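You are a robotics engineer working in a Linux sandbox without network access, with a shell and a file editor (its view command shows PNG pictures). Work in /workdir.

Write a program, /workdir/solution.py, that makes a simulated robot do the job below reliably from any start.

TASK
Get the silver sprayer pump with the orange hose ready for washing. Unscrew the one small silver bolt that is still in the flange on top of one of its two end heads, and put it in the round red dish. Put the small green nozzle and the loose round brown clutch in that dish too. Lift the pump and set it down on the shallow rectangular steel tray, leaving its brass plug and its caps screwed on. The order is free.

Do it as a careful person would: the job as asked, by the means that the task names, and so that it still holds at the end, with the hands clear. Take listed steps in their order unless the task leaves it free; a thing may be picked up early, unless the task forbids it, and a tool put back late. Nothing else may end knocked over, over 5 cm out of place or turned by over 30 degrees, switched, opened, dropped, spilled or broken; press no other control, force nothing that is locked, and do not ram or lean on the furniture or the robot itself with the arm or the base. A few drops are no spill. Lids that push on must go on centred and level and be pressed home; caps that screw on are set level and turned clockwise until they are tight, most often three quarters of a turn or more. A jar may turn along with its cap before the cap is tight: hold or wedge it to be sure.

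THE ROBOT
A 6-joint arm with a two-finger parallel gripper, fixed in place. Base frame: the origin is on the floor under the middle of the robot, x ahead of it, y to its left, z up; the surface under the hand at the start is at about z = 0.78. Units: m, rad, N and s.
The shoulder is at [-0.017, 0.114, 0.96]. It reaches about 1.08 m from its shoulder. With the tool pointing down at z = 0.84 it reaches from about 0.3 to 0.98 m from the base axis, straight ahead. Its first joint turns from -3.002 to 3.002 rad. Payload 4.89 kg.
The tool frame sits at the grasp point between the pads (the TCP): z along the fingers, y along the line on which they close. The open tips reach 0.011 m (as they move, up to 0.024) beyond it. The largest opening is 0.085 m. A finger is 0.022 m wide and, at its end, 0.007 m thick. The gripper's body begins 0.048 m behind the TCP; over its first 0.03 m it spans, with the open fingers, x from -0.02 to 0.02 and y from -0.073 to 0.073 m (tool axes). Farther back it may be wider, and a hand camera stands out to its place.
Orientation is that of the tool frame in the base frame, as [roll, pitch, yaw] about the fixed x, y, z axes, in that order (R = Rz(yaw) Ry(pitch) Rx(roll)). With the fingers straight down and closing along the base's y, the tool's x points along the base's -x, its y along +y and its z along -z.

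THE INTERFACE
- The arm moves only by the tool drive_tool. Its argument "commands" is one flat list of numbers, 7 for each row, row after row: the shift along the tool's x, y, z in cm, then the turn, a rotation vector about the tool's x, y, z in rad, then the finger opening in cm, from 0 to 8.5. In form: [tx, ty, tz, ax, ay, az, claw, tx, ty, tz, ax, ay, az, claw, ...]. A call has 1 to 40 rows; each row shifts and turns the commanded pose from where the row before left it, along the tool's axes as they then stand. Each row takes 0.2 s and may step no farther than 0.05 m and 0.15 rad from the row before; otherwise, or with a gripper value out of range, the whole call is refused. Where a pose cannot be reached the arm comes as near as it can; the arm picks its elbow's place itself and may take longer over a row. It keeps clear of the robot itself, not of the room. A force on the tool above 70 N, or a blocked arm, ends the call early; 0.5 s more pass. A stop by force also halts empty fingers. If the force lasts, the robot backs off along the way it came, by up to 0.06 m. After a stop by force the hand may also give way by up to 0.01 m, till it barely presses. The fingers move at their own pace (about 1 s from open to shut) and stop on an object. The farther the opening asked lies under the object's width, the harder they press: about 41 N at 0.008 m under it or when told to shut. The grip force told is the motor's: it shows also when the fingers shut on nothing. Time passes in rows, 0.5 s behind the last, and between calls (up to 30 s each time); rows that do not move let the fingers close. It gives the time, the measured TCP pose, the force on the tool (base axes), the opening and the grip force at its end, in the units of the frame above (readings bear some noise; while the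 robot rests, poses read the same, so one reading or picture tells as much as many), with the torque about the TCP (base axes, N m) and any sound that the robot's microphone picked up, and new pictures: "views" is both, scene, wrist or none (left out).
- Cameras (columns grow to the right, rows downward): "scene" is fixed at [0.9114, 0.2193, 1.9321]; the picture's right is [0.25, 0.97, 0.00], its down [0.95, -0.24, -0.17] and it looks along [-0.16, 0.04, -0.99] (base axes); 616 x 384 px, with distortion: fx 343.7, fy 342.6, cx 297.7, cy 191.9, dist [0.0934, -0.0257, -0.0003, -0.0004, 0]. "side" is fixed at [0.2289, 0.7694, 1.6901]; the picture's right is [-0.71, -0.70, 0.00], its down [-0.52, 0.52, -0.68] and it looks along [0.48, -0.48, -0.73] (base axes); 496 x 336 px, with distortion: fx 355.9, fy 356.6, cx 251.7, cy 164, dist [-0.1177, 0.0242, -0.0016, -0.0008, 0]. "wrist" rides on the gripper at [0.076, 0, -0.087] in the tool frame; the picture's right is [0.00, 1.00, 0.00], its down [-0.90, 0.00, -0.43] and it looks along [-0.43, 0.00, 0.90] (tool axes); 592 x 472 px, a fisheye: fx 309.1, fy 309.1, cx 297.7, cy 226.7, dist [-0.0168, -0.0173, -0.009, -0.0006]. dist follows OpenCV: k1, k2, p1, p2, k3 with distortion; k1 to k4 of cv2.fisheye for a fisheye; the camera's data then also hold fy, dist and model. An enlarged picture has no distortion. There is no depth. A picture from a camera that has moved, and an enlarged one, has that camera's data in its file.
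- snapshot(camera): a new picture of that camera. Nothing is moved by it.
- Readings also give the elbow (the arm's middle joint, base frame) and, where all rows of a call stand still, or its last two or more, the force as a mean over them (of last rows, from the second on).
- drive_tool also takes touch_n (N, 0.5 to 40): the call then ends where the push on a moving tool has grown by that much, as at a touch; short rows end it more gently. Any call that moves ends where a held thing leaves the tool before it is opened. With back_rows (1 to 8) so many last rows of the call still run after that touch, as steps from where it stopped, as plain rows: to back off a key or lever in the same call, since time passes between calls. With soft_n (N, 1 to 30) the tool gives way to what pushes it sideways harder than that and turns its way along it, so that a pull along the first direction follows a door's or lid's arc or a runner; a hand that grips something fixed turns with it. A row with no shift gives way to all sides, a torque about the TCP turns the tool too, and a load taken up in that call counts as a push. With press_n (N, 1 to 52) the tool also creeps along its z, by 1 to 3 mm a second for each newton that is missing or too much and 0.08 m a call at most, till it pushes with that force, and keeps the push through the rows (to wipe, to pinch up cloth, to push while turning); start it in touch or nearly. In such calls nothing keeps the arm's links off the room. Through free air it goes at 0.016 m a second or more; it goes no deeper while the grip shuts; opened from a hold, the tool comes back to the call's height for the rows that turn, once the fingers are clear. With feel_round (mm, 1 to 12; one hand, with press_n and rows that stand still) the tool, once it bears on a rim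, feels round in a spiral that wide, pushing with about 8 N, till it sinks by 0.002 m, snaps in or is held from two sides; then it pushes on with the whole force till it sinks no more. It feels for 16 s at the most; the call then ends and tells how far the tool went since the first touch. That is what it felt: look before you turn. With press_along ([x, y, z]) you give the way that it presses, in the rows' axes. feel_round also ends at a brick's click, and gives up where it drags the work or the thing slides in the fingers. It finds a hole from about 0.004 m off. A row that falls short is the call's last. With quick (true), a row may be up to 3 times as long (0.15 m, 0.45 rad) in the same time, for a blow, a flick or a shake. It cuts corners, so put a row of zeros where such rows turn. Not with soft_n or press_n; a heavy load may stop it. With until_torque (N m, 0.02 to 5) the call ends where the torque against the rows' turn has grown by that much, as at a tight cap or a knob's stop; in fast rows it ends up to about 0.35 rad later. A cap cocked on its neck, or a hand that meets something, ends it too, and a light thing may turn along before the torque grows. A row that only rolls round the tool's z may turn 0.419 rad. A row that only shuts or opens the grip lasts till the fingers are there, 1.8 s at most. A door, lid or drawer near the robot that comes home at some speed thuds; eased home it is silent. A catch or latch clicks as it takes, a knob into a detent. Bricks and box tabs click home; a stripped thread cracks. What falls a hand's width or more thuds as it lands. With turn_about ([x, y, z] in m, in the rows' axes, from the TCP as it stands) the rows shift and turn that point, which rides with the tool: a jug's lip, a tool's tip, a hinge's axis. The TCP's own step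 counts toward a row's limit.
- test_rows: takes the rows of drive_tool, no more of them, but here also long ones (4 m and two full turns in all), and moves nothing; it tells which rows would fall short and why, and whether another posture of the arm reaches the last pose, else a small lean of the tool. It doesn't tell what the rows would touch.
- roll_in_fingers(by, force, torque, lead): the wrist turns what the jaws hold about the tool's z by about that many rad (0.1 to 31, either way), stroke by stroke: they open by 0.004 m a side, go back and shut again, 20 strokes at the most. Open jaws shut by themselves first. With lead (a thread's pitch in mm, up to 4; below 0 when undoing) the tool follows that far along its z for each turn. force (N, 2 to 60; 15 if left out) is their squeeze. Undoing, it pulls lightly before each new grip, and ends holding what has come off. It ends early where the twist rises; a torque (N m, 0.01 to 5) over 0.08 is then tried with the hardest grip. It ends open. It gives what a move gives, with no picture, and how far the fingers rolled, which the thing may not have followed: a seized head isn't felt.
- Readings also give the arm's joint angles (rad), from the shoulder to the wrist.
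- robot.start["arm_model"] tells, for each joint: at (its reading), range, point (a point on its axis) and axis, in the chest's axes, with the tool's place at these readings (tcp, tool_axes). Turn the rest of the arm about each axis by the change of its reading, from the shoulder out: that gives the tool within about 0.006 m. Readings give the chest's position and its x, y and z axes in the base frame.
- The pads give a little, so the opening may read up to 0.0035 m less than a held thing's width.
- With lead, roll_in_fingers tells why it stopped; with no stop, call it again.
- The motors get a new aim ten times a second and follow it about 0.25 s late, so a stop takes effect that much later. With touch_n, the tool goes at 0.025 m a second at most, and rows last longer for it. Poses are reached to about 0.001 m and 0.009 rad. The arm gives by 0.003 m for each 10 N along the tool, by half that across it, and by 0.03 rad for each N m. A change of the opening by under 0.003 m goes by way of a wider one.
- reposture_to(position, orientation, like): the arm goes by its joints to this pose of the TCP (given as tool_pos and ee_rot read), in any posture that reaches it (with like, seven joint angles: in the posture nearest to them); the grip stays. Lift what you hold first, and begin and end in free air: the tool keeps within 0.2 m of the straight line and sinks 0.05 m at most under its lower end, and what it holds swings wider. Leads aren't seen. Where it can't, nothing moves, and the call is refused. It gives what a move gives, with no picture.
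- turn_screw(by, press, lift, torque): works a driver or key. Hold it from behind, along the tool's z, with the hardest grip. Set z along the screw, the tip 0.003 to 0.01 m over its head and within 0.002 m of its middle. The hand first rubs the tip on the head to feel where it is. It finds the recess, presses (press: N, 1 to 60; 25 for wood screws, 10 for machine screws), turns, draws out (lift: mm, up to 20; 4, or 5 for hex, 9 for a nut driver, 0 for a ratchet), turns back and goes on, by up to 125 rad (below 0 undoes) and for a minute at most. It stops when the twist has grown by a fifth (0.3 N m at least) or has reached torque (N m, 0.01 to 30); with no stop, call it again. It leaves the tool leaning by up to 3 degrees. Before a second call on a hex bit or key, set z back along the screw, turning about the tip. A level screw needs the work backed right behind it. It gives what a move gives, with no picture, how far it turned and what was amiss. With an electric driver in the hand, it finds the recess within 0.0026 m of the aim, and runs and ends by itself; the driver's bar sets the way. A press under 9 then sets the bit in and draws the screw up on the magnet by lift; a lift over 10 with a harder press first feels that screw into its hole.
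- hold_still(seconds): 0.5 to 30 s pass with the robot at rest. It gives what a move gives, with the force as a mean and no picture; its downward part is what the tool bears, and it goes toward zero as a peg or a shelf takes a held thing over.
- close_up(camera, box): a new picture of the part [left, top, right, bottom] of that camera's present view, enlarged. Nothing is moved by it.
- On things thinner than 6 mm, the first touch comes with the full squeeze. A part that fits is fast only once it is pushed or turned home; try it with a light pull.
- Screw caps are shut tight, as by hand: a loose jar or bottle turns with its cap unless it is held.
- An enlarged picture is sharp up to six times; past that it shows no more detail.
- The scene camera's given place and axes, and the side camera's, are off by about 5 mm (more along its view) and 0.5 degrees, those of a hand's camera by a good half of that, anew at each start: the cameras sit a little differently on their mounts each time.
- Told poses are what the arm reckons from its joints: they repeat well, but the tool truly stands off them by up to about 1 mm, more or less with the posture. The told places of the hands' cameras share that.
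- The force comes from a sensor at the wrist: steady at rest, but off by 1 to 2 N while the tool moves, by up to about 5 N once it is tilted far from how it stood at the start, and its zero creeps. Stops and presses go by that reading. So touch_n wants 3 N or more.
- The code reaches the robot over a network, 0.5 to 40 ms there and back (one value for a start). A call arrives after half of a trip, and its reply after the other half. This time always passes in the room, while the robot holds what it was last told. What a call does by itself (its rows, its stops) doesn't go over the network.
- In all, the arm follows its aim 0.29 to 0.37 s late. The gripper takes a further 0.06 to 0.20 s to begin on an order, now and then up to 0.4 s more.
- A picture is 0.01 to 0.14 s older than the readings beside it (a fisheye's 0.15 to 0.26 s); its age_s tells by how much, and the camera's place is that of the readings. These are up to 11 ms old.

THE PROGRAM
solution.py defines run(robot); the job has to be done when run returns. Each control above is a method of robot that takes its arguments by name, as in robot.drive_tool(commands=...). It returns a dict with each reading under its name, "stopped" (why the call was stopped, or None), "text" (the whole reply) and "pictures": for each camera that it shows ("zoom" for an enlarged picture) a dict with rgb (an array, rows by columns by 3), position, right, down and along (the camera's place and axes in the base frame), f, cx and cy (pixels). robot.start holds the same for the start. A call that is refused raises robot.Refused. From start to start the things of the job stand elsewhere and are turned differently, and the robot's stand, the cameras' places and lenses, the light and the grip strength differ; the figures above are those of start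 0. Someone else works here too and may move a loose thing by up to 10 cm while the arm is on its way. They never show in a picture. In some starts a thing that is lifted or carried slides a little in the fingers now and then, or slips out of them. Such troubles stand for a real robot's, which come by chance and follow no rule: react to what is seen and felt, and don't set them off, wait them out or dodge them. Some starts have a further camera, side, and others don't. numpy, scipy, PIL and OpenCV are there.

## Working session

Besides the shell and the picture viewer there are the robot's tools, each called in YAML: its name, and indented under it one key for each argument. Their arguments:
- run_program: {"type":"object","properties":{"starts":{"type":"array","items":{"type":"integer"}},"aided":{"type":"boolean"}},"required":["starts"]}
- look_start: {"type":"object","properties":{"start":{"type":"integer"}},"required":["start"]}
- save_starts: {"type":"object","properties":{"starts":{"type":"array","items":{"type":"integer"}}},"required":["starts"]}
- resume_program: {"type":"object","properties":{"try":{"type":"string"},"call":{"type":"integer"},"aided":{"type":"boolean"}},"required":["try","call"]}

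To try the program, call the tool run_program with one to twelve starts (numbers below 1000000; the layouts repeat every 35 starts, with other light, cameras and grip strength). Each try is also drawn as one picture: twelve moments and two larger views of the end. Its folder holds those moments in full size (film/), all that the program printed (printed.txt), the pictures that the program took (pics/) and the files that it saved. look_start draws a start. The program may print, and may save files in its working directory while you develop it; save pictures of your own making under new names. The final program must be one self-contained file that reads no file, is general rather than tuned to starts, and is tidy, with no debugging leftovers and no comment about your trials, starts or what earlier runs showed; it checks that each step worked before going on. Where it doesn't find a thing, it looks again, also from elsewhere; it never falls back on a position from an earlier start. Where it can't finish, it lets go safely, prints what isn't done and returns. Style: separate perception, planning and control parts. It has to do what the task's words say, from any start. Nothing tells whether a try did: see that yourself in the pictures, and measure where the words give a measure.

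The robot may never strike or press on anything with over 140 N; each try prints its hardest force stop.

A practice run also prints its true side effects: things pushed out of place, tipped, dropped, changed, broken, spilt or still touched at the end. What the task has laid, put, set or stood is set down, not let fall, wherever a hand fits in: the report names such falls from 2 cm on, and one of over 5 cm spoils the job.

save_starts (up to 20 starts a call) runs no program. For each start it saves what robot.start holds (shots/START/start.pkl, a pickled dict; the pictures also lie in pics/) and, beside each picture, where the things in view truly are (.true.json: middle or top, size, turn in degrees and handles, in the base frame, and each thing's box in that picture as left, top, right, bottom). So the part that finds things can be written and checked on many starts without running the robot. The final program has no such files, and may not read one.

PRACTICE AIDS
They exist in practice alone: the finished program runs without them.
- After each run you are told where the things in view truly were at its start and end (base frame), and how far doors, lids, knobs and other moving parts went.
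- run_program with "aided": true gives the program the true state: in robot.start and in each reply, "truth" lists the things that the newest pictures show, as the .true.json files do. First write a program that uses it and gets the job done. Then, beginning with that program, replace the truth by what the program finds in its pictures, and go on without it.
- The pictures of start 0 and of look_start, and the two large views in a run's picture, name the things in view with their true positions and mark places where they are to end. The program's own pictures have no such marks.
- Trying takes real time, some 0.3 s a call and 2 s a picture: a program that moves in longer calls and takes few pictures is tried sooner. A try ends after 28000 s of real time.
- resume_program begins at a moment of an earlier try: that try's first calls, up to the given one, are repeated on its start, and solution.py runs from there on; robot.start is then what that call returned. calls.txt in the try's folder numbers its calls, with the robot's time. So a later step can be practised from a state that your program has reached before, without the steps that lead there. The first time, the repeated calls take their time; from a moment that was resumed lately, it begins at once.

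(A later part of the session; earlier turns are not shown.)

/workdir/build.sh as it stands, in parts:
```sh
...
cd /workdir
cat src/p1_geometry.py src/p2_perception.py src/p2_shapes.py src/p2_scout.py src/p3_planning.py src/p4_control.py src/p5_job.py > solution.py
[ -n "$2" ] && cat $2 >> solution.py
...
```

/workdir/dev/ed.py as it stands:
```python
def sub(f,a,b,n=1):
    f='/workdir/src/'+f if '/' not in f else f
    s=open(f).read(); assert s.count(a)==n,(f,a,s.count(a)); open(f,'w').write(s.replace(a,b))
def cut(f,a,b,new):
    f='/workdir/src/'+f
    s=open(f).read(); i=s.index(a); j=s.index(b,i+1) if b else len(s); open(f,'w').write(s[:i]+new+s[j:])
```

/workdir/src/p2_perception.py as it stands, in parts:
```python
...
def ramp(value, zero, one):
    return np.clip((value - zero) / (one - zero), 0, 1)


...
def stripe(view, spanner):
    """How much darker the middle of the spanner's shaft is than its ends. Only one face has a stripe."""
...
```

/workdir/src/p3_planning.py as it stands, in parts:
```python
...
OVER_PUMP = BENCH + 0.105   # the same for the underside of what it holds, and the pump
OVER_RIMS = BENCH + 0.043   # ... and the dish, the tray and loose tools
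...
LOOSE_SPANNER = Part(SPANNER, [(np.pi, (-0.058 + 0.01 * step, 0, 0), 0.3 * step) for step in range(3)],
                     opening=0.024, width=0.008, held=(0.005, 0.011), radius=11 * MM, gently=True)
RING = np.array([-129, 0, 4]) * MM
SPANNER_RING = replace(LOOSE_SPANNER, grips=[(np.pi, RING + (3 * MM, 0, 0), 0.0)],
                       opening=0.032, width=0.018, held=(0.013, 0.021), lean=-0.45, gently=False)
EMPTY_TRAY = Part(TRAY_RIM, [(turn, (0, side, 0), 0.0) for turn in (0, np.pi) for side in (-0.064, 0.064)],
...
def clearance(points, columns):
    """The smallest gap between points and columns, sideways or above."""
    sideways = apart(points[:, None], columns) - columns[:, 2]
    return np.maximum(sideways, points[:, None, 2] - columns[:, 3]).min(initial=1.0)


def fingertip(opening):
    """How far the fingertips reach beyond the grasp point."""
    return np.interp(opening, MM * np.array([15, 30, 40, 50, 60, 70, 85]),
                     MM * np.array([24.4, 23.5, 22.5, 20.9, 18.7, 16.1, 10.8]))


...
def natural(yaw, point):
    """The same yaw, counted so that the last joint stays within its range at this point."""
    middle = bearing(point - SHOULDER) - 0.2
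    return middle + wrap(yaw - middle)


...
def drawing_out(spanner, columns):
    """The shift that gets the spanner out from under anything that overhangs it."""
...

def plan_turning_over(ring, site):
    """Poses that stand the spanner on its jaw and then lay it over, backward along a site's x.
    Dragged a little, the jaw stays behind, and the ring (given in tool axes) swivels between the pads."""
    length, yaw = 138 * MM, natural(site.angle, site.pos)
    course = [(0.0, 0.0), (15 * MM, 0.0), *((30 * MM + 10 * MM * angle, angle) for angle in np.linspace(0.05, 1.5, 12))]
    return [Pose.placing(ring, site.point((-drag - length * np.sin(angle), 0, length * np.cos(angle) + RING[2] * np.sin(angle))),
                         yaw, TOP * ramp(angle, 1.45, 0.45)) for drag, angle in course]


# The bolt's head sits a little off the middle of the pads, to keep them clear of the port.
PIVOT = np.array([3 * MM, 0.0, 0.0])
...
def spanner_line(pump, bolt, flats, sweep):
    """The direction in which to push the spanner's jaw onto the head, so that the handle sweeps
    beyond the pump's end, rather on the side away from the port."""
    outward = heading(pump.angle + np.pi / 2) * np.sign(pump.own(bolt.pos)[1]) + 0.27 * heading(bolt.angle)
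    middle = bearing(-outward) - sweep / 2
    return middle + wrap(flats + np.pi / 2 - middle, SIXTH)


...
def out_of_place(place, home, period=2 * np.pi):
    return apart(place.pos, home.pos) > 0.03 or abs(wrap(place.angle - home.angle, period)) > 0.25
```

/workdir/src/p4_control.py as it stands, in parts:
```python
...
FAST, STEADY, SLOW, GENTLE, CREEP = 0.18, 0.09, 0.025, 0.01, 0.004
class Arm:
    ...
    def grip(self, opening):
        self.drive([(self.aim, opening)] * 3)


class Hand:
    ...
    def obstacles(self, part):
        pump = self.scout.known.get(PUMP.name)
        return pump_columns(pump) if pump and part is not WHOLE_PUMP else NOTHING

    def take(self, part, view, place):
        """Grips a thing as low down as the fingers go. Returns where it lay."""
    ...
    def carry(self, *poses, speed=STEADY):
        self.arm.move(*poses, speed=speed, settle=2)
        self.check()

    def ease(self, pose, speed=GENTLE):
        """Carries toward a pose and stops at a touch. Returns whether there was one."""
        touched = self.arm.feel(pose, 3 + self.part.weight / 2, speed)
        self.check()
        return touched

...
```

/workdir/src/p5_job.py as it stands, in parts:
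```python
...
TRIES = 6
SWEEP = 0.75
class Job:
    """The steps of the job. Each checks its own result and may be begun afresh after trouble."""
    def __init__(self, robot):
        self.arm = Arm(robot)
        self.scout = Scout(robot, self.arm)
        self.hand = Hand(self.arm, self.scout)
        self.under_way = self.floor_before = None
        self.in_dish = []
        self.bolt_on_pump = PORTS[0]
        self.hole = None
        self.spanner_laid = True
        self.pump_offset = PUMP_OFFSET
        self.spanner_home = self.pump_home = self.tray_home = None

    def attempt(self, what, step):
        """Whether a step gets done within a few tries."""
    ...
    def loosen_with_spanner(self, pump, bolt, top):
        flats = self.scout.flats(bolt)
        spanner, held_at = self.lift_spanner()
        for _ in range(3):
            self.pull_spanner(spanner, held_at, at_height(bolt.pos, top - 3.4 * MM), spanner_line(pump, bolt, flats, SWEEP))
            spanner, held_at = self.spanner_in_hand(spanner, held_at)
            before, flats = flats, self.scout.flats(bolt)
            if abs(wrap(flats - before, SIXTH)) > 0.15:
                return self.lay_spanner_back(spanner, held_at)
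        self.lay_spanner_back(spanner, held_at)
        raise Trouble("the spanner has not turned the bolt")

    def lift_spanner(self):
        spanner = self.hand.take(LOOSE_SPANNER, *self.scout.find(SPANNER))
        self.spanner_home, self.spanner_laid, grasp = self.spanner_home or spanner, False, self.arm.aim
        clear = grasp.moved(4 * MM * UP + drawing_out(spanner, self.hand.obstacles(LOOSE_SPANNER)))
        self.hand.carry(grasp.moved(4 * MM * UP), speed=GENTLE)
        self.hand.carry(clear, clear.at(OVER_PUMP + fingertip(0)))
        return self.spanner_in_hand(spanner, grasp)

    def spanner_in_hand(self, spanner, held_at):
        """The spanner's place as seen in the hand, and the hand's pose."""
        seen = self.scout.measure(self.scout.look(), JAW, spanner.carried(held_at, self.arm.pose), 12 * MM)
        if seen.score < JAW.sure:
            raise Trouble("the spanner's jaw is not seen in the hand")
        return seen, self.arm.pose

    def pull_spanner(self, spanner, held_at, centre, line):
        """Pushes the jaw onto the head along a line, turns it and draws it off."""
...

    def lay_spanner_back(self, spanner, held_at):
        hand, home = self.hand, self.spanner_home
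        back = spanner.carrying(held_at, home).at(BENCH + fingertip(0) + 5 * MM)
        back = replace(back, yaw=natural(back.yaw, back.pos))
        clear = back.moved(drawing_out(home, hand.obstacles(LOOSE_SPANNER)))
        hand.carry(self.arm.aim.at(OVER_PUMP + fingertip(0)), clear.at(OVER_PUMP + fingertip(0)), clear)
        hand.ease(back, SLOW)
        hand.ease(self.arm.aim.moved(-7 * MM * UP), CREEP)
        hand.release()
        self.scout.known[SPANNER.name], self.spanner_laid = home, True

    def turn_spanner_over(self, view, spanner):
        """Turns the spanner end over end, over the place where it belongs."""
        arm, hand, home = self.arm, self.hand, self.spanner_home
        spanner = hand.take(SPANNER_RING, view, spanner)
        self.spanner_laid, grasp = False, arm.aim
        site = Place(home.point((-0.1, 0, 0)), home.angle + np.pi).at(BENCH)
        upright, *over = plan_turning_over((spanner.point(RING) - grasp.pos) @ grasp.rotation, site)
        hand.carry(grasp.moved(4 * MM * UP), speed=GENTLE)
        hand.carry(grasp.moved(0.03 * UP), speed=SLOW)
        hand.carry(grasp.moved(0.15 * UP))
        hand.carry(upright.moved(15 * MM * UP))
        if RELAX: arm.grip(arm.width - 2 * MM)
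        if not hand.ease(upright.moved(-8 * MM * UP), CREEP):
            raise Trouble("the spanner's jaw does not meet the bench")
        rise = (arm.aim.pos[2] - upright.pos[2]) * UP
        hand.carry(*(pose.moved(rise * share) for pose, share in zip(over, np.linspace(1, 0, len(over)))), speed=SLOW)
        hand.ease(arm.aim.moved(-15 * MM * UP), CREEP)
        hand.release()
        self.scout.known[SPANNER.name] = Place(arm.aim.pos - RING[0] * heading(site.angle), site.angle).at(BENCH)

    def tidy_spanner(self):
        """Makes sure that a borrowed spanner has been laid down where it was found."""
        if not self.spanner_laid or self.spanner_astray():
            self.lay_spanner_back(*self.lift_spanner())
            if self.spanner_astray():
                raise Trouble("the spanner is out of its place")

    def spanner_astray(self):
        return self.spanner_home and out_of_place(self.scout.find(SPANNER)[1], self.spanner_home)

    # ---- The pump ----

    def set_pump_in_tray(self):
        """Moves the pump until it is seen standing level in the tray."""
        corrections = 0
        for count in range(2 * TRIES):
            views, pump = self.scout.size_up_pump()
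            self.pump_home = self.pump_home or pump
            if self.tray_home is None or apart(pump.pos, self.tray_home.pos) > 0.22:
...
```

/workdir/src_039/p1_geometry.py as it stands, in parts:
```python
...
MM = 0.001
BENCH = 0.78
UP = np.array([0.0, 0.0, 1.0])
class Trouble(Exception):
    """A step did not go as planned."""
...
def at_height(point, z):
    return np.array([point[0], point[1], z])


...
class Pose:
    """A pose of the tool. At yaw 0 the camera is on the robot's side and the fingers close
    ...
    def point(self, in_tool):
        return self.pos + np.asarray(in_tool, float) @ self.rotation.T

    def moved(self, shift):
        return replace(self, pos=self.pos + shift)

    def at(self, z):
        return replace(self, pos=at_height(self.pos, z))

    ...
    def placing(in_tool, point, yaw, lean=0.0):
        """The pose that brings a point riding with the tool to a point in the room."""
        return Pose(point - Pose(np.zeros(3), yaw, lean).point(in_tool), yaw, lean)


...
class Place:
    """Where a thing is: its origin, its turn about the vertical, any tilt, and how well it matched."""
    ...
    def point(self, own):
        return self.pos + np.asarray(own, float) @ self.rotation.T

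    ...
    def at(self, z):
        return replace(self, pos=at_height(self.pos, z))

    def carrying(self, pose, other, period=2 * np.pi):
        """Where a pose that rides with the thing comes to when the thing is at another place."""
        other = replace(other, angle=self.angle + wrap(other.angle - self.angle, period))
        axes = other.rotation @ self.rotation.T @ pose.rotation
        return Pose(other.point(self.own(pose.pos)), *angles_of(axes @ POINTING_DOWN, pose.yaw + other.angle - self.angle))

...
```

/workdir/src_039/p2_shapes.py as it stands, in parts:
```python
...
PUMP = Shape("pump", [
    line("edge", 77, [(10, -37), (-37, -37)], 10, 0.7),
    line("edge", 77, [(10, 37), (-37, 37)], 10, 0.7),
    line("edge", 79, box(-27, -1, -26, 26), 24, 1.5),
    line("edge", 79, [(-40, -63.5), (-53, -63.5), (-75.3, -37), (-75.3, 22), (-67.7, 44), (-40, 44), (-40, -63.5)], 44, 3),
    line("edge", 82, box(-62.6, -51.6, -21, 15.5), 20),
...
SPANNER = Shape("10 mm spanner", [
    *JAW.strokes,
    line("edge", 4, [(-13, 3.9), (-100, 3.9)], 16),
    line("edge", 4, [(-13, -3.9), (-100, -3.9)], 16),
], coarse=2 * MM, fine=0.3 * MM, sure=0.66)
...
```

```bash
cd /workdir && cat runs/045_start68/printed.txt | cut -c1-300 | head -40; ls runs/045_start68 | head -100 | tr '\n' ' '; cat dev/trace.py dev/core.py dev/m.py
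```

```text
 -> ([0.727, 0.333, 0.783], -92.0, 0) 0.66
(-0.35, 5, False, 1.35, True) [932 l77: 97] [816 l0: 174] -> ([0.727, 0.255, 0.782], 88.0, 179) -0.03
the spanner's jaw is not seen in the hand 909.0 -0.0 -> ([0.728, 0.255, 0.782], 88.0, 179) -0.07
the spanner's jaw is not seen in the hand 909.0 0.0 -> ([0.729, 0.255, 0.782], 88.0, 179) -0.06
the spanner's jaw is not seen in the hand 909.0 -0.0 -> ([0.73, 0.255, 0.782], 89.0, 179) -0.04
 LOST 847.0 -0.0 -> ([0.731, 0.33, 0.782], -91.0, 179) 0.10
(-0.35, 5, False, 1.35, False) [932 l77: 82] [816 l-0: 6] -> ([0.727, 0.255, 0.783], 88.0, 0) 0.49
the spanner's jaw is not seen in the hand 910.0 -0.0 -> ([0.728, 0.254, 0.783], 88.0, 0) 0.44
 LOST 908.0 0.0 -> ([0.73, 0.254, 0.783], 93.0, 0) 0.31
the spanner's jaw is not seen in the hand 909.0 -0.0 -> ([0.731, 0.254, 0.783], 93.0, 0) 0.44
the spanner's jaw is not seen in the hand 909.0 0.0 -> ([0.731, 0.254, 0.783], 92.0, 0) 0.51
the spanner's jaw is not seen in the hand 910.0 -0.0 -> ([0.732, 0.255, 0.783], 92.0, 0) 0.45
 LOST 909.0 -0.0 -> ([0.734, 0.255, 0.783], 92.0, 0) 0.50
 LOST 909.0 -0.0 -> ([0.729, 0.254, 0.783], 92.0, 0) 0.44
 LOST 894.0 -0.0 -> ([0.733, 0.255, 0.783], 82.0, 0) 0.44
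the spanner's jaw is not seen in the hand 909.0 -0.0 -> ([0.734, 0.255, 0.783], 83.0, 0) 0.48
the spanner's jaw is not seen in the hand 909.0 -0.0 -> ([0.735, 0.255, 0.783], 83.0, 0) 0.44
the spanner's jaw is not seen in the hand 909.0 0.0 -> ([0.736, 0.255, 0.783], 83.0, 0) 0.45
the spanner's jaw is not seen in the hand 909.0 0.0 -> ([0.736, 0.255, 0.783], 83.0, 0) 0.44
the spanner's jaw is not seen in the hand 909.0 0.0 -> ([0.737, 0.255, 0.783], 84.0, 0) 0.50
the spanner's jaw is not seen in the hand 909.0 -0.0 -> ([0.737, 0.255, 0.783], 84.0, 0) 0.44
 LOST 909.0 0.0 -> ([0.738, 0.256, 0.783], 85.0, 0) 0.46
 LOST 909.0 -0.0 -> ([0.739, 0.256, 0.783], 86.0, 0) 0.46
the spanner's jaw is not seen in the hand 909.0 -0.0 -> ([0.739, 0.256, 0.783], 86.0, 0) 0.46
the spanner's jaw is not seen in the hand 909.0 0.0 -> ([0.74, 0.256, 0.783], 86.0, 0) 0.52
the spanner's jaw is not seen in the hand 909.0 0.0 -> ([0.74, 0.256, 0.783], 87.0, 0) 0.50
 LOST 883.0 -0.0 -> ([0.741, 0.256, 0.783], 87.0, 0) 0.45
 LOST 906.0 -0.0 -> ([0.744, 0.255, 0.783], 87.0, 0) 0.43
the spanner's jaw is not seen in the hand 909.0 -0.0 -> ([0.745, 0.255, 0.783], 88.0, 0) 0.44
 LOST 909.0 0.0 -> ([0.75, 0.255, 0.783], 82.0, 0) 0.45
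 LOST 899.0 -0.0
V000.jpg V001.jpg V002.jpg V003.jpg V004.jpg V005.jpg V006.jpg V007.jpg V008.jpg V009.jpg V010.jpg V011.jpg V012.jpg V013.jpg V014.jpg V015.jpg V016.jpg V017.jpg V018.jpg V019.jpg V020.jpg V021.jpg V022.jpg V023.jpg V024.jpg V025.jpg V026.jpg V027.jpg V028.jpg V029.jpg V030.jpg V031.jpg V032.jpg V033.jpg V034.jpg V035.jpg V036.jpg V037.jpg V038.jpg V039.jpg V040.jpg V041.jpg V042.jpg V043.jpg V044.jpg V045.jpg V046.jpg V047.jpg V048.jpg V049.jpg V050.jpg V051.jpg V052.jpg V053.jpg V054.jpg V055.jpg V056.jpg V057.jpg V058.jpg V059.jpg V060.jpg V061.jpg V062.jpg V063.jpg V064.jpg V065.jpg V066.jpg V067.jpg V068.jpg V069.jpg V070.jpg V071.jpg V072.jpg V073.jpg V074.jpg V075.jpg V076.jpg V077.jpg V078.jpg V079.jpg V080.jpg V081.jpg V082.jpg V083.jpg V084.jpg V085.jpg V086.jpg V087.jpg V088.jpg V089.jpg V090.jpg V091.jpg V092.jpg V093.jpg V094.jpg V095.jpg V096.jpg V097.jpg V098.jpg V099.jpg 

# ---- dev trace ----
import pickle, time, traceback
np.set_printoptions(precision=1, suppress=True, linewidth=220)
_LOG = open("log.txt", "w"); _DEPTH = [0]; _ARM = []; _VIEWS = []
def _f(x):
    if isinstance(x, Place): return "P(%.1f %.1f %.1f a%.1f%s s%.2f)" % (*(x.pos * 1000), np.degrees(x.angle), " l%.1f r%.1f" % (np.degrees(x.lean), np.degrees(x.roll)) if x.tilt else "", x.score)
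    if isinstance(x, Pose): return "T(%.1f %.1f %.1f y%.1f l%.1f)" % (*(x.pos * 1000), np.degrees(x.yaw), np.degrees(x.lean))
    if isinstance(x, Shape): return x.name
    if isinstance(x, Part): return x.shape.name
    if isinstance(x, View): return "V%s" % getattr(x, "n", "")
    if isinstance(x, (tuple, list)): return "[" + " ".join(_f(y) for y in x[:6]) + "]"
    if isinstance(x, (float, np.floating)): return "%.4g" % x
    if isinstance(x, np.ndarray): return str(x * 1000) if x.size < 7 else "arr"
    if isinstance(x, (int, str, bool, np.bool_)) or x is None: return str(x)
    return ""
def _log(*a):
    _LOG.write("%6.1f %s%s\n" % (_ARM[0].reading["t"] if _ARM else 0, " " * _DEPTH[0], " ".join(map(str, a)))); _LOG.flush()
def _wrap(owner, name, enter=False):
    fn = getattr(owner, name) if owner else globals()[name]
    def w(*a, **k):
        if enter: _log(">", name, *map(_f, a))
        _DEPTH[0] += 1; t = time.process_time()
        try: r = fn(*a, **k)
        except Exception as e:
            _DEPTH[0] -= 1; _log("!", name, repr(e)[:200]); raise
        _DEPTH[0] -= 1
        if not enter or r is not None: _log(name, *([] if enter else map(_f, a)), "->", _f(r), "(%.1fs)" % (time.process_time() - t) if time.process_time() - t > 2 and not enter else "")
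        return r
    setattr(owner, name, w) if owner else globals().__setitem__(name, w)
for _n in "newcomers locate fit_in_space candidates fit_mount area_changed plan_grasp plan_release".split(): _wrap(None, _n)
for _n in "find find_fallen memorise study_flanges size_up_pump".split(): _wrap(Scout, _n, True)
for _n in [n for n in vars(Job) if not n.startswith("_") and n not in ("attempt", "has_arrived")]: _wrap(Job, _n, True)
for _n in "take take_pump release let_go".split(): _wrap(Hand, _n, True)
_hv = Scout.hand_view
def _hand_view(self, picture):
    v = _hv(self, picture); v.n = len(_VIEWS)
    _VIEWS.append(dict(picture={k: x for k, x in picture.items() if k != "rgb"}, shift=self.arm.axes @ self.mount[:3], twist=self.arm.axes @ self.mount[3:], balance=self.balance, pose=(self.arm.pose.pos, self.arm.pose.yaw, self.arm.pose.lean), t=self.arm.reading["t"], width=self.arm.width))
    cv2.imwrite("V%03d.jpg" % v.n, v.rgb[..., ::-1], [cv2.IMWRITE_JPEG_QUALITY, 97]); pickle.dump(_VIEWS, open("views.pkl", "wb"))
    return v
Scout.hand_view = _hand_view
_LAST = {}
def _truth(things):
    T = {t["name"]: t for t in things}; out = {}
    if "sprayer pump" in T and "clutch drum" in T:
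        p = T["sprayer pump"]; c = np.array(p["centre"]); x = c - T["clutch drum"]["pivot"]; y = np.subtract(*p["handles"][::-1]); y /= np.linalg.norm(y)
        x = x - (x @ y) * y; x /= np.linalg.norm(x); R = np.column_stack([x, y, np.cross(x, y)])
        out["pump"] = _f(Place(c + R @ (MM * np.array([35.3, 0.5, -45])), *angles_of(R, 0))) + " tilt %s" % p.get("tilt")
    for n in ("steel parts tray", "10 mm spanner"):
        if n in T: out[n] = "%s yaw %s tilt %s" % (T[n]["centre"], T[n].get("yaw"), T[n].get("tilt"))
    for n, v in out.items():
        if _LAST.get(n) != v: _log("TRUE", n, v); _LAST[n] = v
class _Robot:
    def __init__(self, robot):
        self.r, self.Refused, self.n = robot, robot.Refused, 0
        self.start = dict(robot.start)
        if "wrist" not in (self.start.get("pictures") or {}): self.start["pictures"] = robot.snapshot(camera="wrist")["pictures"]
    def __getattr__(self, name):
        def call(**k):
            r = getattr(self.r, name)(**k); self.n += 1
            if name == "snapshot" and r.get("truth"): _truth(r["truth"])
            if name == "drive_tool":
                extra = " | ".join(r["text"].split("chest axes")[-1].split("\n")[1:]).split("hardest press")[0][:160]
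                _log(". #%d rows %d %s -> %s F%s Mz %.2f w%.1f g%.0f %s" % (self.n, len(k["commands"]) // 7, ",".join(x[:5] for x in k if x != "commands"), np.array(r["tool_pos"]) * 1000, np.array(r["wrist_force"]), r["moment"][2], r["grip_width"] * 1000, r["finger_force"], (r["stopped"] or "")[:90] or extra))
            return r
        return call
_ai = Arm.__init__
def _arm_init(self, robot): _ai(self, robot); _ARM[:] = [self]
Arm.__init__ = _arm_init
_run = run
def run(robot):
    try: _run(_Robot(robot))
    except Exception: _log(traceback.format_exc()); raise
exec(open('/workdir/src/p1_geometry.py').read())
exec(open('/workdir/dev/dump.py').read())
exec(open('/workdir/src/p2_perception.py').read())
exec(open('/workdir/src/p2_shapes.py').read())
def grid(view,place,z,rx,ry,res,step=10):
    xs=np.arange(rx[0],rx[1],res);ys=np.arange(ry[1],ry[0],-res)
    X,Y=np.meshgrid(xs,ys); P=place.point(np.stack([X*MM,Y*MM,0*X],-1).reshape(-1,3)); P[:,2]=z
    uv=view.project(P).reshape(*X.shape,2).astype(np.float32)
    im=cv2.remap(view.rgb[...,::-1].copy(),uv,None,cv2.INTER_CUBIC)
    if step:
        o=im.copy()
        for g in np.arange(np.ceil(rx[0]/step),rx[1]/step):
            x=int(round((g*step-rx[0])/res)); cv2.line(o,(x,0),(x,len(ys)),(0,255,255) if g%5==0 else (255,200,0),1); cv2.putText(im,'%d'%round(g*step),(x-10,26),0,0.35,(0,255,255),1)
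        for g in np.arange(np.ceil(ry[0]/step),ry[1]/step):
            y=int(round((ry[1]-g*step)/res)); cv2.line(o,(0,y),(len(xs),y),(0,255,255) if g%5==0 else (255,200,0),1); cv2.putText(im,'%d'%round(g*step),(0,y+4),0,0.35,(0,255,255),1)
        im=cv2.addWeighted(im,0.78,o,0.22,0)
    return im
def overlay(view,shape,place,scale=1,im=None):
    im=cv2.resize(view.rgb[...,::-1],None,fx=scale,fy=scale,interpolation=cv2.INTER_CUBIC) if im is None else im
    for s in shape.strokes:
        P=at_height(place.pos,0)+turned(s.points,place.angle); P[:,2]+=place.pos[2]
        for u in (view.project(P)+0.5)*scale-0.5: cv2.circle(im,(int(round(u[0]*8)),int(round(u[1]*8))),8,(0,255,0) if s.layer=='edge' else (255,0,255) if s.weight>0 else (255,128,0),-1,cv2.LINE_AA,3)
    return im
def C(pic,n): return np.array(pic['truth'][n]['centre'])
def pump_true(d):
    dy=round((C(d['hover'],'sprayer pump')[1]-0.525)/0.05)*0.05
    return Place(np.array([0.805,0.5305+dy,BENCH]),0.14)
def calibrated():
    X=pickle.load(open('/workdir/dev/cal.pkl','rb')); D=data(); out={}
    for (s,d),q in zip(D.items(),X):
        R=lambda k:Rotation.from_euler('xyz',d[k.split('_')[0]]['tool'][1]).as_matrix()
        V={k:View(d[k],R(k)@(q[3:6]+[0,0,-2.2])*MM,R(k)@q[6:9]*0.001,View(d[k.split('_')[0]]).balance) for k in d}
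        out[s]=(V,Place(pump_true(d).pos+np.array([q[0],q[1],0])*MM,0.14),d)
    return out
def tune(shape,cases,step=0.5*MM,n=6,dzs=(-4,-2,-1,0,1,2,4),blur=1*MM):
    for si,st in enumerate(shape.strokes):
        best=[]
        c=st.points.mean(0); rad=apart(st.points,c).max(); m=int(rad/step)+n+4
        for dz in dzs:
            tot=0;per=[]
            for v,P in cases:
                cen=P.point(c+[0,0,dz*MM]); pl=Plan(v,cen,m,step,blur)
                g=np.stack(np.meshgrid(np.arange(-n,n+1),np.arange(-n,n+1),0,indexing='ij'),-1)[:,:,0]*step
                pts=turned((st.points-c)[:,None,None]+g,P.angle)/step+m
                dirs=np.rint((st.across+P.angle)/np.pi*DIRECTIONS).astype(int)%DIRECTIONS
                sc=np.mean([cv2.remap(pl.layer(int(k) if st.layer=='edge' else st.layer),p[...,1].astype(np.float32),p[...,0].astype(np.float32),1) for p,k in zip(pts,dirs)],0)
                tot=tot+sc*np.sign(st.weight)
                per.append(sc[n,n])
            tot/=len(cases); i,j=np.unravel_index(np.argmax(tot-0.002*np.hypot(g[...,0],g[...,1])/MM),tot.shape)
            best.append((tot[i,j],dz,(i-n)*step/MM,(j-n)*step/MM))
            if dz==0: now=np.array(per)
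        print(si,st.layer,np.round(c*1000),'now %.2f'%now.mean(),'best %.2f dz %g du %.1f dv %.1f'%max(best))
def load(run,n):
    import pickle
    d=pickle.load(open('/workdir/runs/%s/views.pkl'%run,'rb'))[n]
    p=dict(d['picture']); p['rgb']=cv2.imread('/workdir/runs/%s/V%03d.jpg'%(run,n))[...,::-1]
    v=View(p,d['shift'],d['twist'],d['balance']); v.d=d
    return v
import sys,cv2,numpy as np
# usage: m.py out cols size files...
out,cols,size=sys.argv[1],int(sys.argv[2]),int(sys.argv[3])
ims=[]
for f in sys.argv[4:]:
    im=cv2.imread(f); s=size/im.shape[1]
    im=cv2.resize(im,None,fx=s,fy=s,interpolation=cv2.INTER_CUBIC if s>1 else cv2.INTER_AREA)
    cv2.putText(im,'/'.join(f.split('/')[-3:]).replace('pics/','').replace('.png',''),(3,14),0,0.45,(0,255,255),1)
    ims.append(im)
H=max(i.shape[0] for i in ims)
ims=[cv2.copyMakeBorder(i,0,H-i.shape[0],0,size-i.shape[1],0) for i in ims]
while len(ims)%cols: ims.append(np.zeros_like(ims[0]))
cv2.imwrite(out,np.vstack([np.hstack(ims[i:i+cols]) for i in range(0,len(ims),cols)]))
```

```bash
cd /workdir && grep -n -m3 -B14 "jaw is not seen" runs/045_start68/log.txt | cut -c1-200 | head -40
```

```text
74- 792.9   . #48 rows 25  -> [727.6 261.5 864.3] F[-1.3  0.6 -0.3] Mz 0.01 w24.0 g0 
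75- 801.1   locate V18 10 mm spanner P(728.9 319.8 780.0 a88.4 s0.76) 0.008 0.3 -> P(729.7 321.0 780.0 a88.4 s0.80) 
76- 801.1   . #51 rows 1  -> [728.2 262.2 863.4] F[-1.3  0.6  0. ] Mz 0.02 w24.0 g0 
77- 802.7   . #52 rows 11 touch -> [728.3 262.9 809.8] F[-0.5  0.6 -0.4] Mz 0.02 w24.0 g0 
78- 805.6   . #53 rows 9 touch -> [728.3 262.8 803.7] F[-0.4  0.3  0.1] Mz 0.03 w24.0 g0 stopped in row 8: the force on the tool changed by as much as was asked; the commanded pos
79- 807.7   . #54 rows 2  -> [728.4 263.  804.7] F[-0.6  0.1 -0.8] Mz 0.02 w24.0 g0 
80- 808.8   . #55 rows 3  -> [728.3 263.  804.6] F[-0.7  0.2 -0.4] Mz 0.02 w8.3 g30 
81- 810.6   . #56 rows 3  -> [728.3 263.  804.7] F[-0.5  0.2 -0.5] Mz 0.01 w8.3 g5 
82- 811.9  take -> P(729.7 321.0 780.0 a88.4 s0.80) 
83- 811.9  . #57 rows 4  -> [728.2 262.8 808.4] F[-0.6  0.6 -1.2] Mz 0.01 w8.3 g5 
84- 813.3  . #58 rows 8  -> [727.2 262.8 909.3] F[-0.4  0.  -1.3] Mz 0.00 w8.3 g5 
85- 815.6  > spanner_in_hand  P(729.7 321.0 780.0 a88.4 s0.80) T(728.1 263.0 804.5 y-91.6 l-0.0)
86- 815.6   TRUE 10 mm spanner [0.727, 0.255, 0.887] yaw 88.0 tilt 179
87- 815.6   locate V20 jaw P(728.8 320.8 884.8 a88.4 l-0.0 r-0.0 s0.00) 0.012 0.3 -> P(728.8 321.0 884.8 a88.4 s0.24) 
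88: 815.6  ! spanner_in_hand Trouble("the spanner's jaw is not seen in the hand")
89: 815.6 ! lift_spanner Trouble("the spanner's jaw is not seen in the hand")
--
112- 838.3   . #74 rows 25  -> [727.5 262.1 865. ] F[-0.7  0.4 -0.2] Mz 0.01 w24.0 g0 
113- 847.1   locate V27 10 mm spanner P(729.0 320.2 780.0 a88.8 s0.79) 0.008 0.3 -> P(729.8 321.4 780.0 a88.7 s0.81) 
114- 847.1   . #77 rows 1  -> [728.2 262.9 864.2] F[-1.1  0.  -0.5] Mz 0.02 w24.0 g0 
115- 848.8   . #78 rows 11 touch -> [728.6 263.5 811. ] F[-0.9  0.2 -0.9] Mz 0.01 w24.0 g0 
116- 851.7   . #79 rows 9 touch -> [728.8 263.6 803.8] F[-1.   0.   0.1] Mz 0.03 w24.0 g0 stopped in row 9: the force on the tool changed by as much as was asked; the commanded pos
117- 854.2   . #80 rows 2  -> [728.1 263.1 804.6] F[-0.6  0.3 -0.5] Mz 0.01 w24.0 g0 
118- 855.2   . #81 rows 3  -> [728.1 263.1 804.5] F[-0.8  0.5 -0.5] Mz 0.01 w8.3 g30 
119- 857.3   . #82 rows 3  -> [728.1 263.1 804.6] F[-1.   0.2 -0.4] Mz 0.00 w8.3 g6 
120- 858.5  take -> P(729.8 321.4 780.0 a88.7 s0.81) 
121- 858.5  . #83 rows 4  -> [728.3 262.9 808. ] F[-1.1  0.3 -1.2] Mz 0.01 w8.3 g5 
122- 860.0  . #84 rows 8  -> [727.8 263.  909.4] F[-0.7  0.3 -1.2] Mz 0.00 w8.3 g5 
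123- 862.3  > spanner_in_hand  P(729.8 321.4 780.0 a88.7 s0.81) T(728.5 263.4 804.6 y-91.3 l-0.0)
124- 862.3   TRUE 10 mm spanner [0.728, 0.255, 0.887] yaw 88.0 tilt 179
125- 862.3   locate V29 jaw P(729.2 320.9 884.5 a88.6 l-0.2 r0.0 s0.00) 0.012 0.3 -> P(729.2 320.5 884.5 a88.6 s0.24) 
126: 862.3  ! spanner_in_hand Trouble("the spanner's jaw is not seen in the hand")
```

```bash
cd /workdir && python3 dev/m.py v/a.png 3 500 runs/045_start68/V017.jpg runs/045_start68/V019.jpg runs/045_start68/V020.jpg
```

```text
(no output)
```

View /workdir/v/a.png

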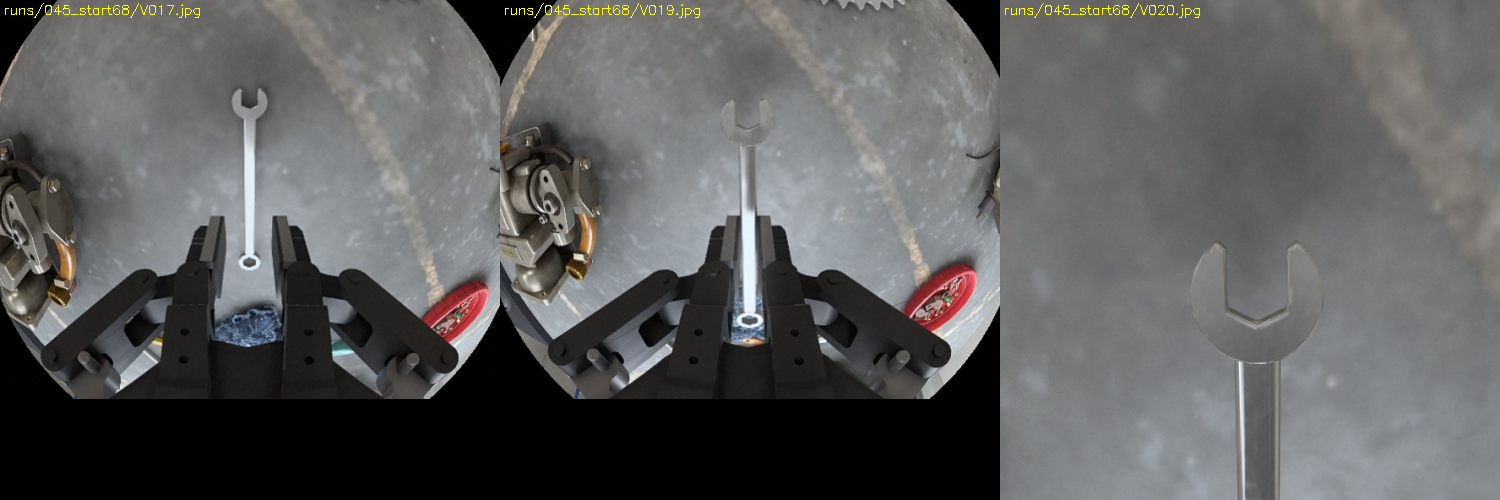

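```bash
cd /workdir && for r in runs/040_* runs/041_*; do echo -n "$(basename $r): "; grep "locate V[0-9]* jaw" $r/log.txt | sed 's/.* s\([-0-9.]*\)) *$/\1/' | tr '\n' ' '; echo; done; cat dev/ed.py
```

```text
040_start57: 0.54 0.71 
040_start58: 0.56 0.69 
040_start59: 0.47 0.70 
040_start60: 
040_start61: 0.46 0.68 
040_start62: 0.47 0.65 0.73 
040_start63: 
040_start64: 0.49 0.68 
040_start65: 0.50 0.66 
040_start66: 0.54 0.65 
041_start67: 0.57 0.73 
041_start68: 0.53 0.68 
041_start69: 0.49 0.69 
041_start70: 0.56 0.56 
041_start71: 
041_start72: 
041_start73: 0.61 0.73 
041_start74: 0.60 0.61 0.65 
041_start75: 0.53 0.62 
041_start76: 0.50 0.66 0.52 
041_start77: 0.64 0.72 
041_start78: 0.61 0.67 
def sub(f,a,b,n=1):
    f='/workdir/src/'+f if '/' not in f else f
    s=open(f).read(); assert s.count(a)==n,(f,a,s.count(a)); open(f,'w').write(s.replace(a,b))
def cut(f,a,b,new):
    f='/workdir/src/'+f
    s=open(f).read(); i=s.index(a); j=s.index(b,i+1) if b else len(s); open(f,'w').write(s[:i]+new+s[j:])
```

```bash
cd /workdir && cp -r src src_045 && python3 - <<'E'
exec(open('/workdir/dev/ed.py').read())
sub('p3_planning.py','''grips=[(np.pi, RING + (3 * MM, 0, 0), 0.0)],
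                       opening=0.032, width=0.018, held=(0.013, 0.021), lean=-0.45, gently=False)''','''grips=[(np.pi, RING + (5 * MM, 0, 0), 0.0)],
                       opening=0.032, width=0.018, held=(0.013, 0.021), lean=-0.35, gently=False)''')
cut('p3_planning.py','def plan_turning_over','# The bolt\'s head sits','''def passing_height(start, end, radius, columns):
    """How high the underside of a load must be on the straight way between two points."""
    way = np.linspace(at_height(start, BENCH), at_height(end, BENCH), 30)
    return OVER_RIMS if clearance(way, columns) > radius else OVER_PUMP


def plan_turning_over(ring, site):
    """Poses that stand the spanner on its jaw and then lay it over, backward along a site's x.
    Dragged a little, the jaw stays behind, and the ring (given in tool axes) swivels between the pads."""
    length, yaw, angles = 138 * MM, natural(site.angle, site.pos), [0.0, 0.0, *np.linspace(0.05, 1.5, 12)]
    drags = [0.0, 15 * MM, *(30 * MM + 10 * MM * angle for angle in angles[2:])]
    spots = [(-drag - length * np.sin(angle), 0, length * np.cos(angle) + RING[2] * np.sin(angle))
             for drag, angle in zip(drags, angles)]
    return [Pose.placing(ring, site.point(spot), yaw, 1.35 * ramp(angle, 1.45, 0.45))
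            for spot, angle in zip(spots, angles)]


''')
sub('p5_job.py','''        self.spanner_laid = True
''','''        self.spanner_laid, self.spanner_stripe = True, 0.0
''')
sub('p5_job.py','''        spanner, held_at = self.lift_spanner()
        for _ in range(3):
            self.pull_spanner(spanner, held_at, at_height(bolt.pos, top - 3.4 * MM), spanner_line(pump, bolt, flats, SWEEP))
''','''        spanner, held_at = self.lift_spanner(*self.scout.find(SPANNER))
        self.hand.carry(self.arm.aim.at(OVER_PUMP + fingertip(0)))
        spanner, held_at = self.spanner_in_hand(spanner, held_at)
        for _ in range(3):
            line = spanner_line(pump, bolt, flats, SWEEP)
            self.pull_spanner(spanner, held_at, at_height(bolt.pos, top - 3.4 * MM), line)
''')
cut('p5_job.py','    def lift_spanner','    def spanner_in_hand','''    def lift_spanner(self, view, spanner):
        """Gets the spanner just off the bench and into the open. Returns where it lay and where the hand gripped it."""
        if self.spanner_home is None:
            self.spanner_home, self.spanner_stripe = spanner, stripe(view, spanner)
        spanner = self.hand.take(LOOSE_SPANNER, view, spanner)
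        self.spanner_laid, grasp = False, self.arm.aim
        self.hand.carry(grasp.moved(4 * MM * UP), speed=GENTLE)
        self.hand.carry(self.arm.aim.moved(drawing_out(spanner, self.hand.obstacles(LOOSE_SPANNER))))
        return spanner, grasp

''')
cut('p5_job.py','    def lay_spanner_back','        hand.ease(back, SLOW)','''    def lay_spanner_back(self, spanner, held_at):
        hand, home, start = self.hand, self.spanner_home, self.arm.aim
        columns = hand.obstacles(LOOSE_SPANNER)
        back = spanner.carrying(held_at, home).at(BENCH + fingertip(0) + 5 * MM)
        back = replace(back, yaw=natural(back.yaw, back.pos))
        clear = back.moved(drawing_out(home, columns))
        height = passing_height(start.pos, clear.pos, 0.11, columns) + fingertip(0)
        hand.carry(start.at(height), clear.at(height), clear)
''')
sub('p5_job.py','''        if RELAX: arm.grip(arm.width - 2 * MM)
''','''        arm.grip(arm.width - 2 * MM)
''')
cut('p5_job.py','    def tidy_spanner','    # ---- The pump','''    def tidy_spanner(self):
        """Makes sure that a borrowed spanner has been laid down where it was found, the same way up."""
        for _ in range(TRIES if self.spanner_home else 0):
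            view, spanner = self.scout.find(SPANNER)
            astray = out_of_place(spanner, self.spanner_home)
            if not astray and stripe(view, spanner) < 0.45 * self.spanner_stripe:
                self.turn_spanner_over(view, spanner)
            elif astray or not self.spanner_laid:
                self.lay_spanner_back(*self.lift_spanner(view, spanner))
            else:
                return
        if self.spanner_home:
            raise Trouble("the spanner does not lie as it was found")

''')
E
cat > dev/x8.py <<'E'


def run(robot):
    job = Job(robot); arm, scout, hand = job.arm, job.scout, job.hand
    job.attempt("look", job.look_pump_over)
    y0 = scout.known[PUMP.name].pos[1] + 0.208
    job.spanner_home = scout.known[SPANNER.name] = Place(np.array([0.727, y0 - 0.208, BENCH]), np.radians(-92))
    job.spanner_stripe = 0.55
    def truth():
        t = [t for t in robot.snapshot(camera="wrist")["truth"] if t["name"] == "10 mm spanner"]
        return t and (t[0]["centre"], t[0]["yaw"], t[0]["tilt"])
    find = scout.find
    def find2(shape):
        view, sp = find(shape)
        if shape is SPANNER: print(" ->", truth(), "%.2f" % stripe(view, sp))
        return view, sp
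    scout.find = find2
    for k in range(CYCLES):
        print("tidy:", job.attempt("tidy", job.tidy_spanner))
        if k < CYCLES - 1:
            job.attempt("flip", lambda: job.turn_spanner_over(*scout.find(SPANNER)))
CYCLES = 2
E
./build.sh dev dev/x8.py; tail -5 runs/041_start73/calls.txt | cut -c1-120; grep -n "lay_spanner_back\|tidy_spanner\|memorise" runs/041_start74/log.txt | head; grep -c . runs/041_start74/calls.txt
```

```text
366 798.4 s drive_tool
367 798.4 s snapshot
368 801.3 s drive_tool
369 803.2 s drive_tool
370 804.1 s drive_tool
472: 540.5     > lay_spanner_back  P(591.5 355.5 858.0 a219.1 s0.65) T(636.0 392.0 882.8 y39.1 l-0.1)
479: 551.5    > memorise  [572.  339.  780.3] [965.8 104.9 780. ]
583: 836.9 > tidy_spanner 
428
```

resume_program:
  try: "041_start73"
  call: 370
  aided: true

```text
start 73: the program ran to its end; ended at 1261 s after 235 calls; force stops 0; side effects: none; picture: runs/046_start73/film.png
truly, at the start (base frame, m): green nozzle middle [0.644, 0.31, 0.784], turned -158.0 degrees; red tank lid middle [1.048, -0.02, 0.794], turned 89.0 degrees; sprayer pump middle [0.77, 0.425, 0.825], turned -82.0 degrees; steel parts tray middle [0.45, 0.18, 0.791], turned -90.0 degrees; loose clutch middle [0.646, 0.27, 0.785], turned -90.0 degrees; clutch rotor middle [0.425, 0.625, 0.84], turned to -0.0 degrees (shut 0.0, open 360.0); primer bulb middle [0.395, 0.687, 0.873], slid to -0.0 (shut 0.0, open 0.006); stripped engine middle [0.451, 0.647, 0.844], turned -90.0 degrees; choke lever middle [0.437, 0.721, 0.893], turned to 0.0 degrees (shut 0.0, open 60.0); short T-spanner middle [0.544, 0.46, 0.786], turned 18.0 degrees; clutch rotor middle [0.661, 0.585, 0.846], turned to 0.0 degrees (shut 0.0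, open 360.0)
truly, at the end (base frame, m): green nozzle middle [1.044, 0.017, 0.788], turned 138.0 degrees; red tank lid middle [1.048, -0.02, 0.794], turned 89.0 degrees; right head's rear bolt hole middle [0.57, 0.235, 0.85], turned 0.0 degrees; sprayer pump middle [0.448, 0.178, 0.827], turned 0.0 degrees; steel parts tray middle [0.449, 0.179, 0.791], turned -90.0 degrees; loose clutch middle [1.017, -0.019, 0.794], turned -71.0 degrees; 10 mm spanner middle [0.73, 0.28, 0.783], turned -92.0 degrees; grease cup middle [0.542, 0.17, 0.835], turned 180.0 degrees; chain sprocket middle [0.81, 0.468, 0.782], turned -90.0 degrees; blue rag middle [0.72, 0.017, 0.793]; drain plug middle [0.449, 0.232, 0.866], turned 0.0 degrees; oil cap middle [0.449, 0.266, 0.829], turned 0.0 degrees; air filter cover middle [0.811, 0.528, 0.791], turned -100.0 degrees; 4 mm T-handle hex key middle [0.794, -0.059, 0.785], turned -86.0 degrees; primer bulb middle [1.07, 0.249, 0.873], slid to -0.0 (shut 0.0, open 0.006); steel pin middle [0.8, -0.016, 0.789], turned -172.0 degrees
truly, parts that move: clutch rotor turns from 0 (shut) to 360 (open) degrees: -0 at the start, -0 to -0 on the way, -0 at the end; primer bulb slides from 0 (shut) to 6 (open) mm: -0 at the start, -0 to -0 on the way, -0 at the end; choke lever turns from 0 (shut) to 60 (open) degrees: 0 at the start, 0 to 0 on the way, 0 at the end; clutch rotor turns from 0 (shut) to 360 (open) degrees: 0 at the start, 0 to 0 on the way, 0 at the end; clutch drum turns from 0 (shut) to 360 (open) degrees: 0 at the start, 0 to 0.2 on the way, 0.1 at the end; clutch rotor turns from 0 (shut) to 360 (open) degrees: 0 at the start, 0 to 0 on the way, 0 at the end; starter handle slides from 0 (shut) to 450 (open) mm: -0 at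 the start, -0 to -0 on the way, -0 at the end
 -> ([0.728, 0.282, 0.782], -92.0, 179) 0.13
 -> ([0.727, 0.203, 0.783], 88.0, 0) 0.43
While trying to tidy: what the fingers held has slipped out.
 -> ([0.733, 0.231, 0.783], 151.0, 0) 0.46
While trying to tidy: what the fingers held has slipped out.
 -> ([0.737, 0.274, 0.783], -96.0, 0) 0.66
 -> ([0.729, 0.28, 0.783], -92.0, 0) 0.61
tidy: True
 -> ([0.729, 0.28, 0.783], -92.0, 0) 0.64
 -> ([0.727, 0.202, 0.782], 88.0, 179) 0.00
 -> ([0.729, 0.279, 0.782], -92.0, 179) 0.14
 -> ([0.726, 0.202, 0.783], 88.0, 0) 0.42
While trying to tidy: what the fingers held has slipped out.
 -> ([0.729, 0.201, 0.783], 88.0, 0) 0.50
While trying to tidy: what the fingers held has slipped out.
 -> ([0.732, 0.28, 0.783], -89.0, 0) 0.63
 -> ([0.73, 0.28, 0.783], -92.0, 0) 0.61
tidy: True
```

resume_program:
  try: "041_start74"
  call: 428
  aided: true

```text
start 74: the program ran to its end; ended at 1225 s after 171 calls; force stops 0; side effects: none; picture: runs/047_start74/film.png
truly, at the start (base frame, m): green nozzle middle [0.644, 0.41, 0.784], turned -158.0 degrees; red tank lid middle [0.966, 0.105, 0.794], turned -95.0 degrees; sprayer pump middle [0.77, 0.525, 0.825], turned -82.0 degrees; steel parts tray middle [0.45, 0.28, 0.791], turned -90.0 degrees; loose clutch middle [0.646, 0.37, 0.785], turned -90.0 degrees; green screwdriver middle [0.755, -0.264, 0.941], turned -58.0 degrees; cleaning brush middle [0.806, -0.245, 0.94], turned 122.0 degrees; 19 mm plug spanner middle [0.834, -0.208, 0.945], turned -59.0 degrees; yellow screwdriver middle [0.888, -0.19, 0.943], turned -59.0 degrees; tool tray middle [0.831, -0.235, 0.942], turned -58.0 degrees; long T-spanner middle [0.702, 0.036, 0.796], turned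 16.0 degrees; teal screwdriver middle [0.906, -0.177, 0.943], turned -57.0 degrees; 4.5 mm T-handle hex key middle [0.666, 0.018, 0.785], turned -80.0 degrees; 12 mm spanner middle [0.868, -0.203, 0.938], turned -58.0 degrees; small screwdriver middle [0.595, 0.099, 0.786], turned 162.0 degrees; 3 mm T-handle hex key middle [0.714, 0.002, 0.787], turned -117.0 degrees
truly, at the end (base frame, m): green nozzle middle [1.002, 0.076, 0.788], turned 146.0 degrees; red tank lid middle [0.966, 0.105, 0.794], turned -95.0 degrees; right head's rear bolt hole middle [0.572, 0.338, 0.851], turned -1.0 degrees; sprayer pump middle [0.45, 0.282, 0.826], turned -1.0 degrees; steel parts tray middle [0.451, 0.279, 0.791], turned -90.0 degrees; loose clutch middle [0.968, 0.104, 0.796], turned -161.0 degrees; 10 mm spanner middle [0.729, 0.385, 0.783], turned -92.0 degrees; grease cup middle [0.544, 0.274, 0.834], turned 179.0 degrees; chain sprocket middle [0.81, 0.568, 0.782], turned -90.0 degrees; drain plug middle [0.451, 0.336, 0.866], turned -1.0 degrees; blue rag middle [0.72, 0.117, 0.793]; oil cap middle [0.451, 0.37, 0.83], turned -1.0 degrees; air filter cover middle [0.811, 0.628, 0.791], turned -100.0 degrees; primer bulb middle [1.07, 0.349, 0.873], slid to -0.0 (shut 0.0, open 0.006); short T-spanner middle [0.544, 0.56, 0.786], turned 18.0 degrees; 4 mm T-handle hex key middle [0.794, 0.041, 0.785], turned -86.0 degrees
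truly, parts that move: clutch drum turns from 0 (shut) to 360 (open) degrees: 0 at the start, 0 to 0 on the way, -0 at the end; clutch rotor turns from 0 (shut) to 360 (open) degrees: 0 at the start, 0 to 0 on the way, 0 at the end; primer bulb slides from 0 (shut) to 6 (open) mm: -0 at the start, -0 to -0 on the way, -0 at the end
 -> ([0.728, 0.381, 0.782], -92.0, 179) 0.12
 -> ([0.727, 0.306, 0.783], 88.0, 0) 0.68
While trying to tidy: what the fingers held has slipped out.
 -> ([0.729, 0.307, 0.783], 88.0, 0) 0.32
 -> ([0.729, 0.383, 0.783], -92.0, 0) 0.68
tidy: True
 -> ([0.729, 0.383, 0.783], -92.0, 0) 0.68
 -> ([0.727, 0.308, 0.782], 88.0, 179) 0.11
 -> ([0.73, 0.385, 0.782], -92.0, 179) 0.10
 -> ([0.727, 0.307, 0.783], 88.0, 0) 0.12
 -> ([0.729, 0.385, 0.783], -92.0, 0) 0.43
tidy: True
```

```bash
cd /workdir && python3 dev/m.py v/a.png 2 750 runs/039_start56/V087.jpg runs/035_start54/V085.jpg; grep -n "TRUE 10 mm" runs/039_start56/log.txt | tail -3;  grep -n "TRUE 10 mm" runs/035_start54/log.txt | tail -3; cat dev/x6.py; ls runs | tail -30 | tr '\n' ' '
```

```text
643: 959.9 TRUE 10 mm spanner [0.718, 0.321, 0.783] yaw -114.0 tilt 0
660: 986.0 TRUE 10 mm spanner [0.715, 0.321, 0.783] yaw -119.0 tilt 0
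677:1012.0 TRUE 10 mm spanner [0.711, 0.317, 0.783] yaw -128.0 tilt 0


def run(robot):
    job = Job(robot); arm, scout, hand = job.arm, job.scout, job.hand
    job.attempt("look", job.look_pump_over)
    job.attempt("clutch", lambda: job.put_in_dish(LOOSE_CLUTCH))
    job.attempt("nozzle", lambda: job.put_in_dish(LOOSE_NOZZLE))
    job.attempt("pump", job.set_pump_in_tray)
    home = scout.find(SPANNER)[1]
    def truth():
        arm.travel(viewpoint(home.point(SPANNER.middle) - (0.03, 0, 0)), 0.024)
        t = [t for t in robot.snapshot(camera="wrist")["truth"] if t["name"] == "10 mm spanner"]
        return t[0] if t else None
    note = ""
    for k in range(26):
        t = truth(); scout.look()
        if note or t is None: print(k, note, t and (t["centre"], t["yaw"], t["tilt"]), "V%d" % (len(_VIEWS) - 1))
        note = ""
        if t is None: break
        c = at_height(t["centre"], BENCH)
        try:
            if 40 < t["tilt"] < 140:
                a = natural(np.radians(t["yaw"]), c); side = heading(a + np.pi / 2)
                p = Pose(c - 0.02 * side + (fingertip(0) + 9 * MM) * UP, a)
                arm.travel(p.moved(0.03 * UP), 0.0); arm.move(p, speed=SLOW, settle=1)
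                arm.move(p.moved(0.022 * side), speed=SLOW, settle=1); note = "nudged"
                continue
            view = scout.look()
            place = locate(view, SPANNER, Place(c), 0.08)
            place = scout.measure(view, SPANNER, place)
            grasp = plan_grasp(LOOSE_SPANNER, place, view, hand.obstacles(LOOSE_SPANNER))
            arm.travel(grasp.moved(0.015 * UP), 0.024); arm.move(grasp.moved(0.5 * MM * UP), speed=SLOW, settle=1); arm.grip(0.0)
            hand.part = LOOSE_SPANNER
            light = k % 2
            if light: arm.grip(arm.width - 2 * MM)
            mode = "%s %.0fN" % ("light" if light else "hard", arm.reading["finger_force"])
            t0 = arm.reading["t"]; note = ""
            try:
                clear = grasp.moved(4 * MM * UP + drawing_out(place, hand.obstacles(LOOSE_SPANNER)))
                hand.carry(grasp.moved(4 * MM * UP), speed=GENTLE)
                hand.carry(clear, clear.at(OVER_PUMP + fingertip(0)))
                back = place.carrying(grasp, home); back = replace(back, yaw=natural(back.yaw, back.pos))
                hand.carry(replace(back.moved((-0.05, -0.035, 0)), yaw=back.yaw - 1.5).at(OVER_PUMP + fingertip(0)))
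                hand.carry(back.at(OVER_PUMP + fingertip(0)), back.moved(5 * MM * UP))
                hand.carry(back.moved(0.5 * MM * UP), speed=GENTLE)
                hand.release(); print(k, mode, "ok")
            except Slipped:
                note = "%s SLIP after %.0f s at %s from tilt %s:" % (mode, arm.reading["t"] - t0, np.round(arm.pose.pos * 1000), t["tilt"])
                hand.let_go()
        except Trouble as e:
            print(k, e); hand.let_go()
039_start54 039_start56 040_start57 040_start58 040_start59 040_start60 040_start61 040_start62 040_start63 040_start64 040_start65 040_start66 041_start67 041_start68 041_start69 041_start70 041_start71 041_start72 041_start73 041_start74 041_start75 041_start76 041_start77 041_start78 042_start68 043_start68 044_start68 045_start68 046_start73 047_start74 
```

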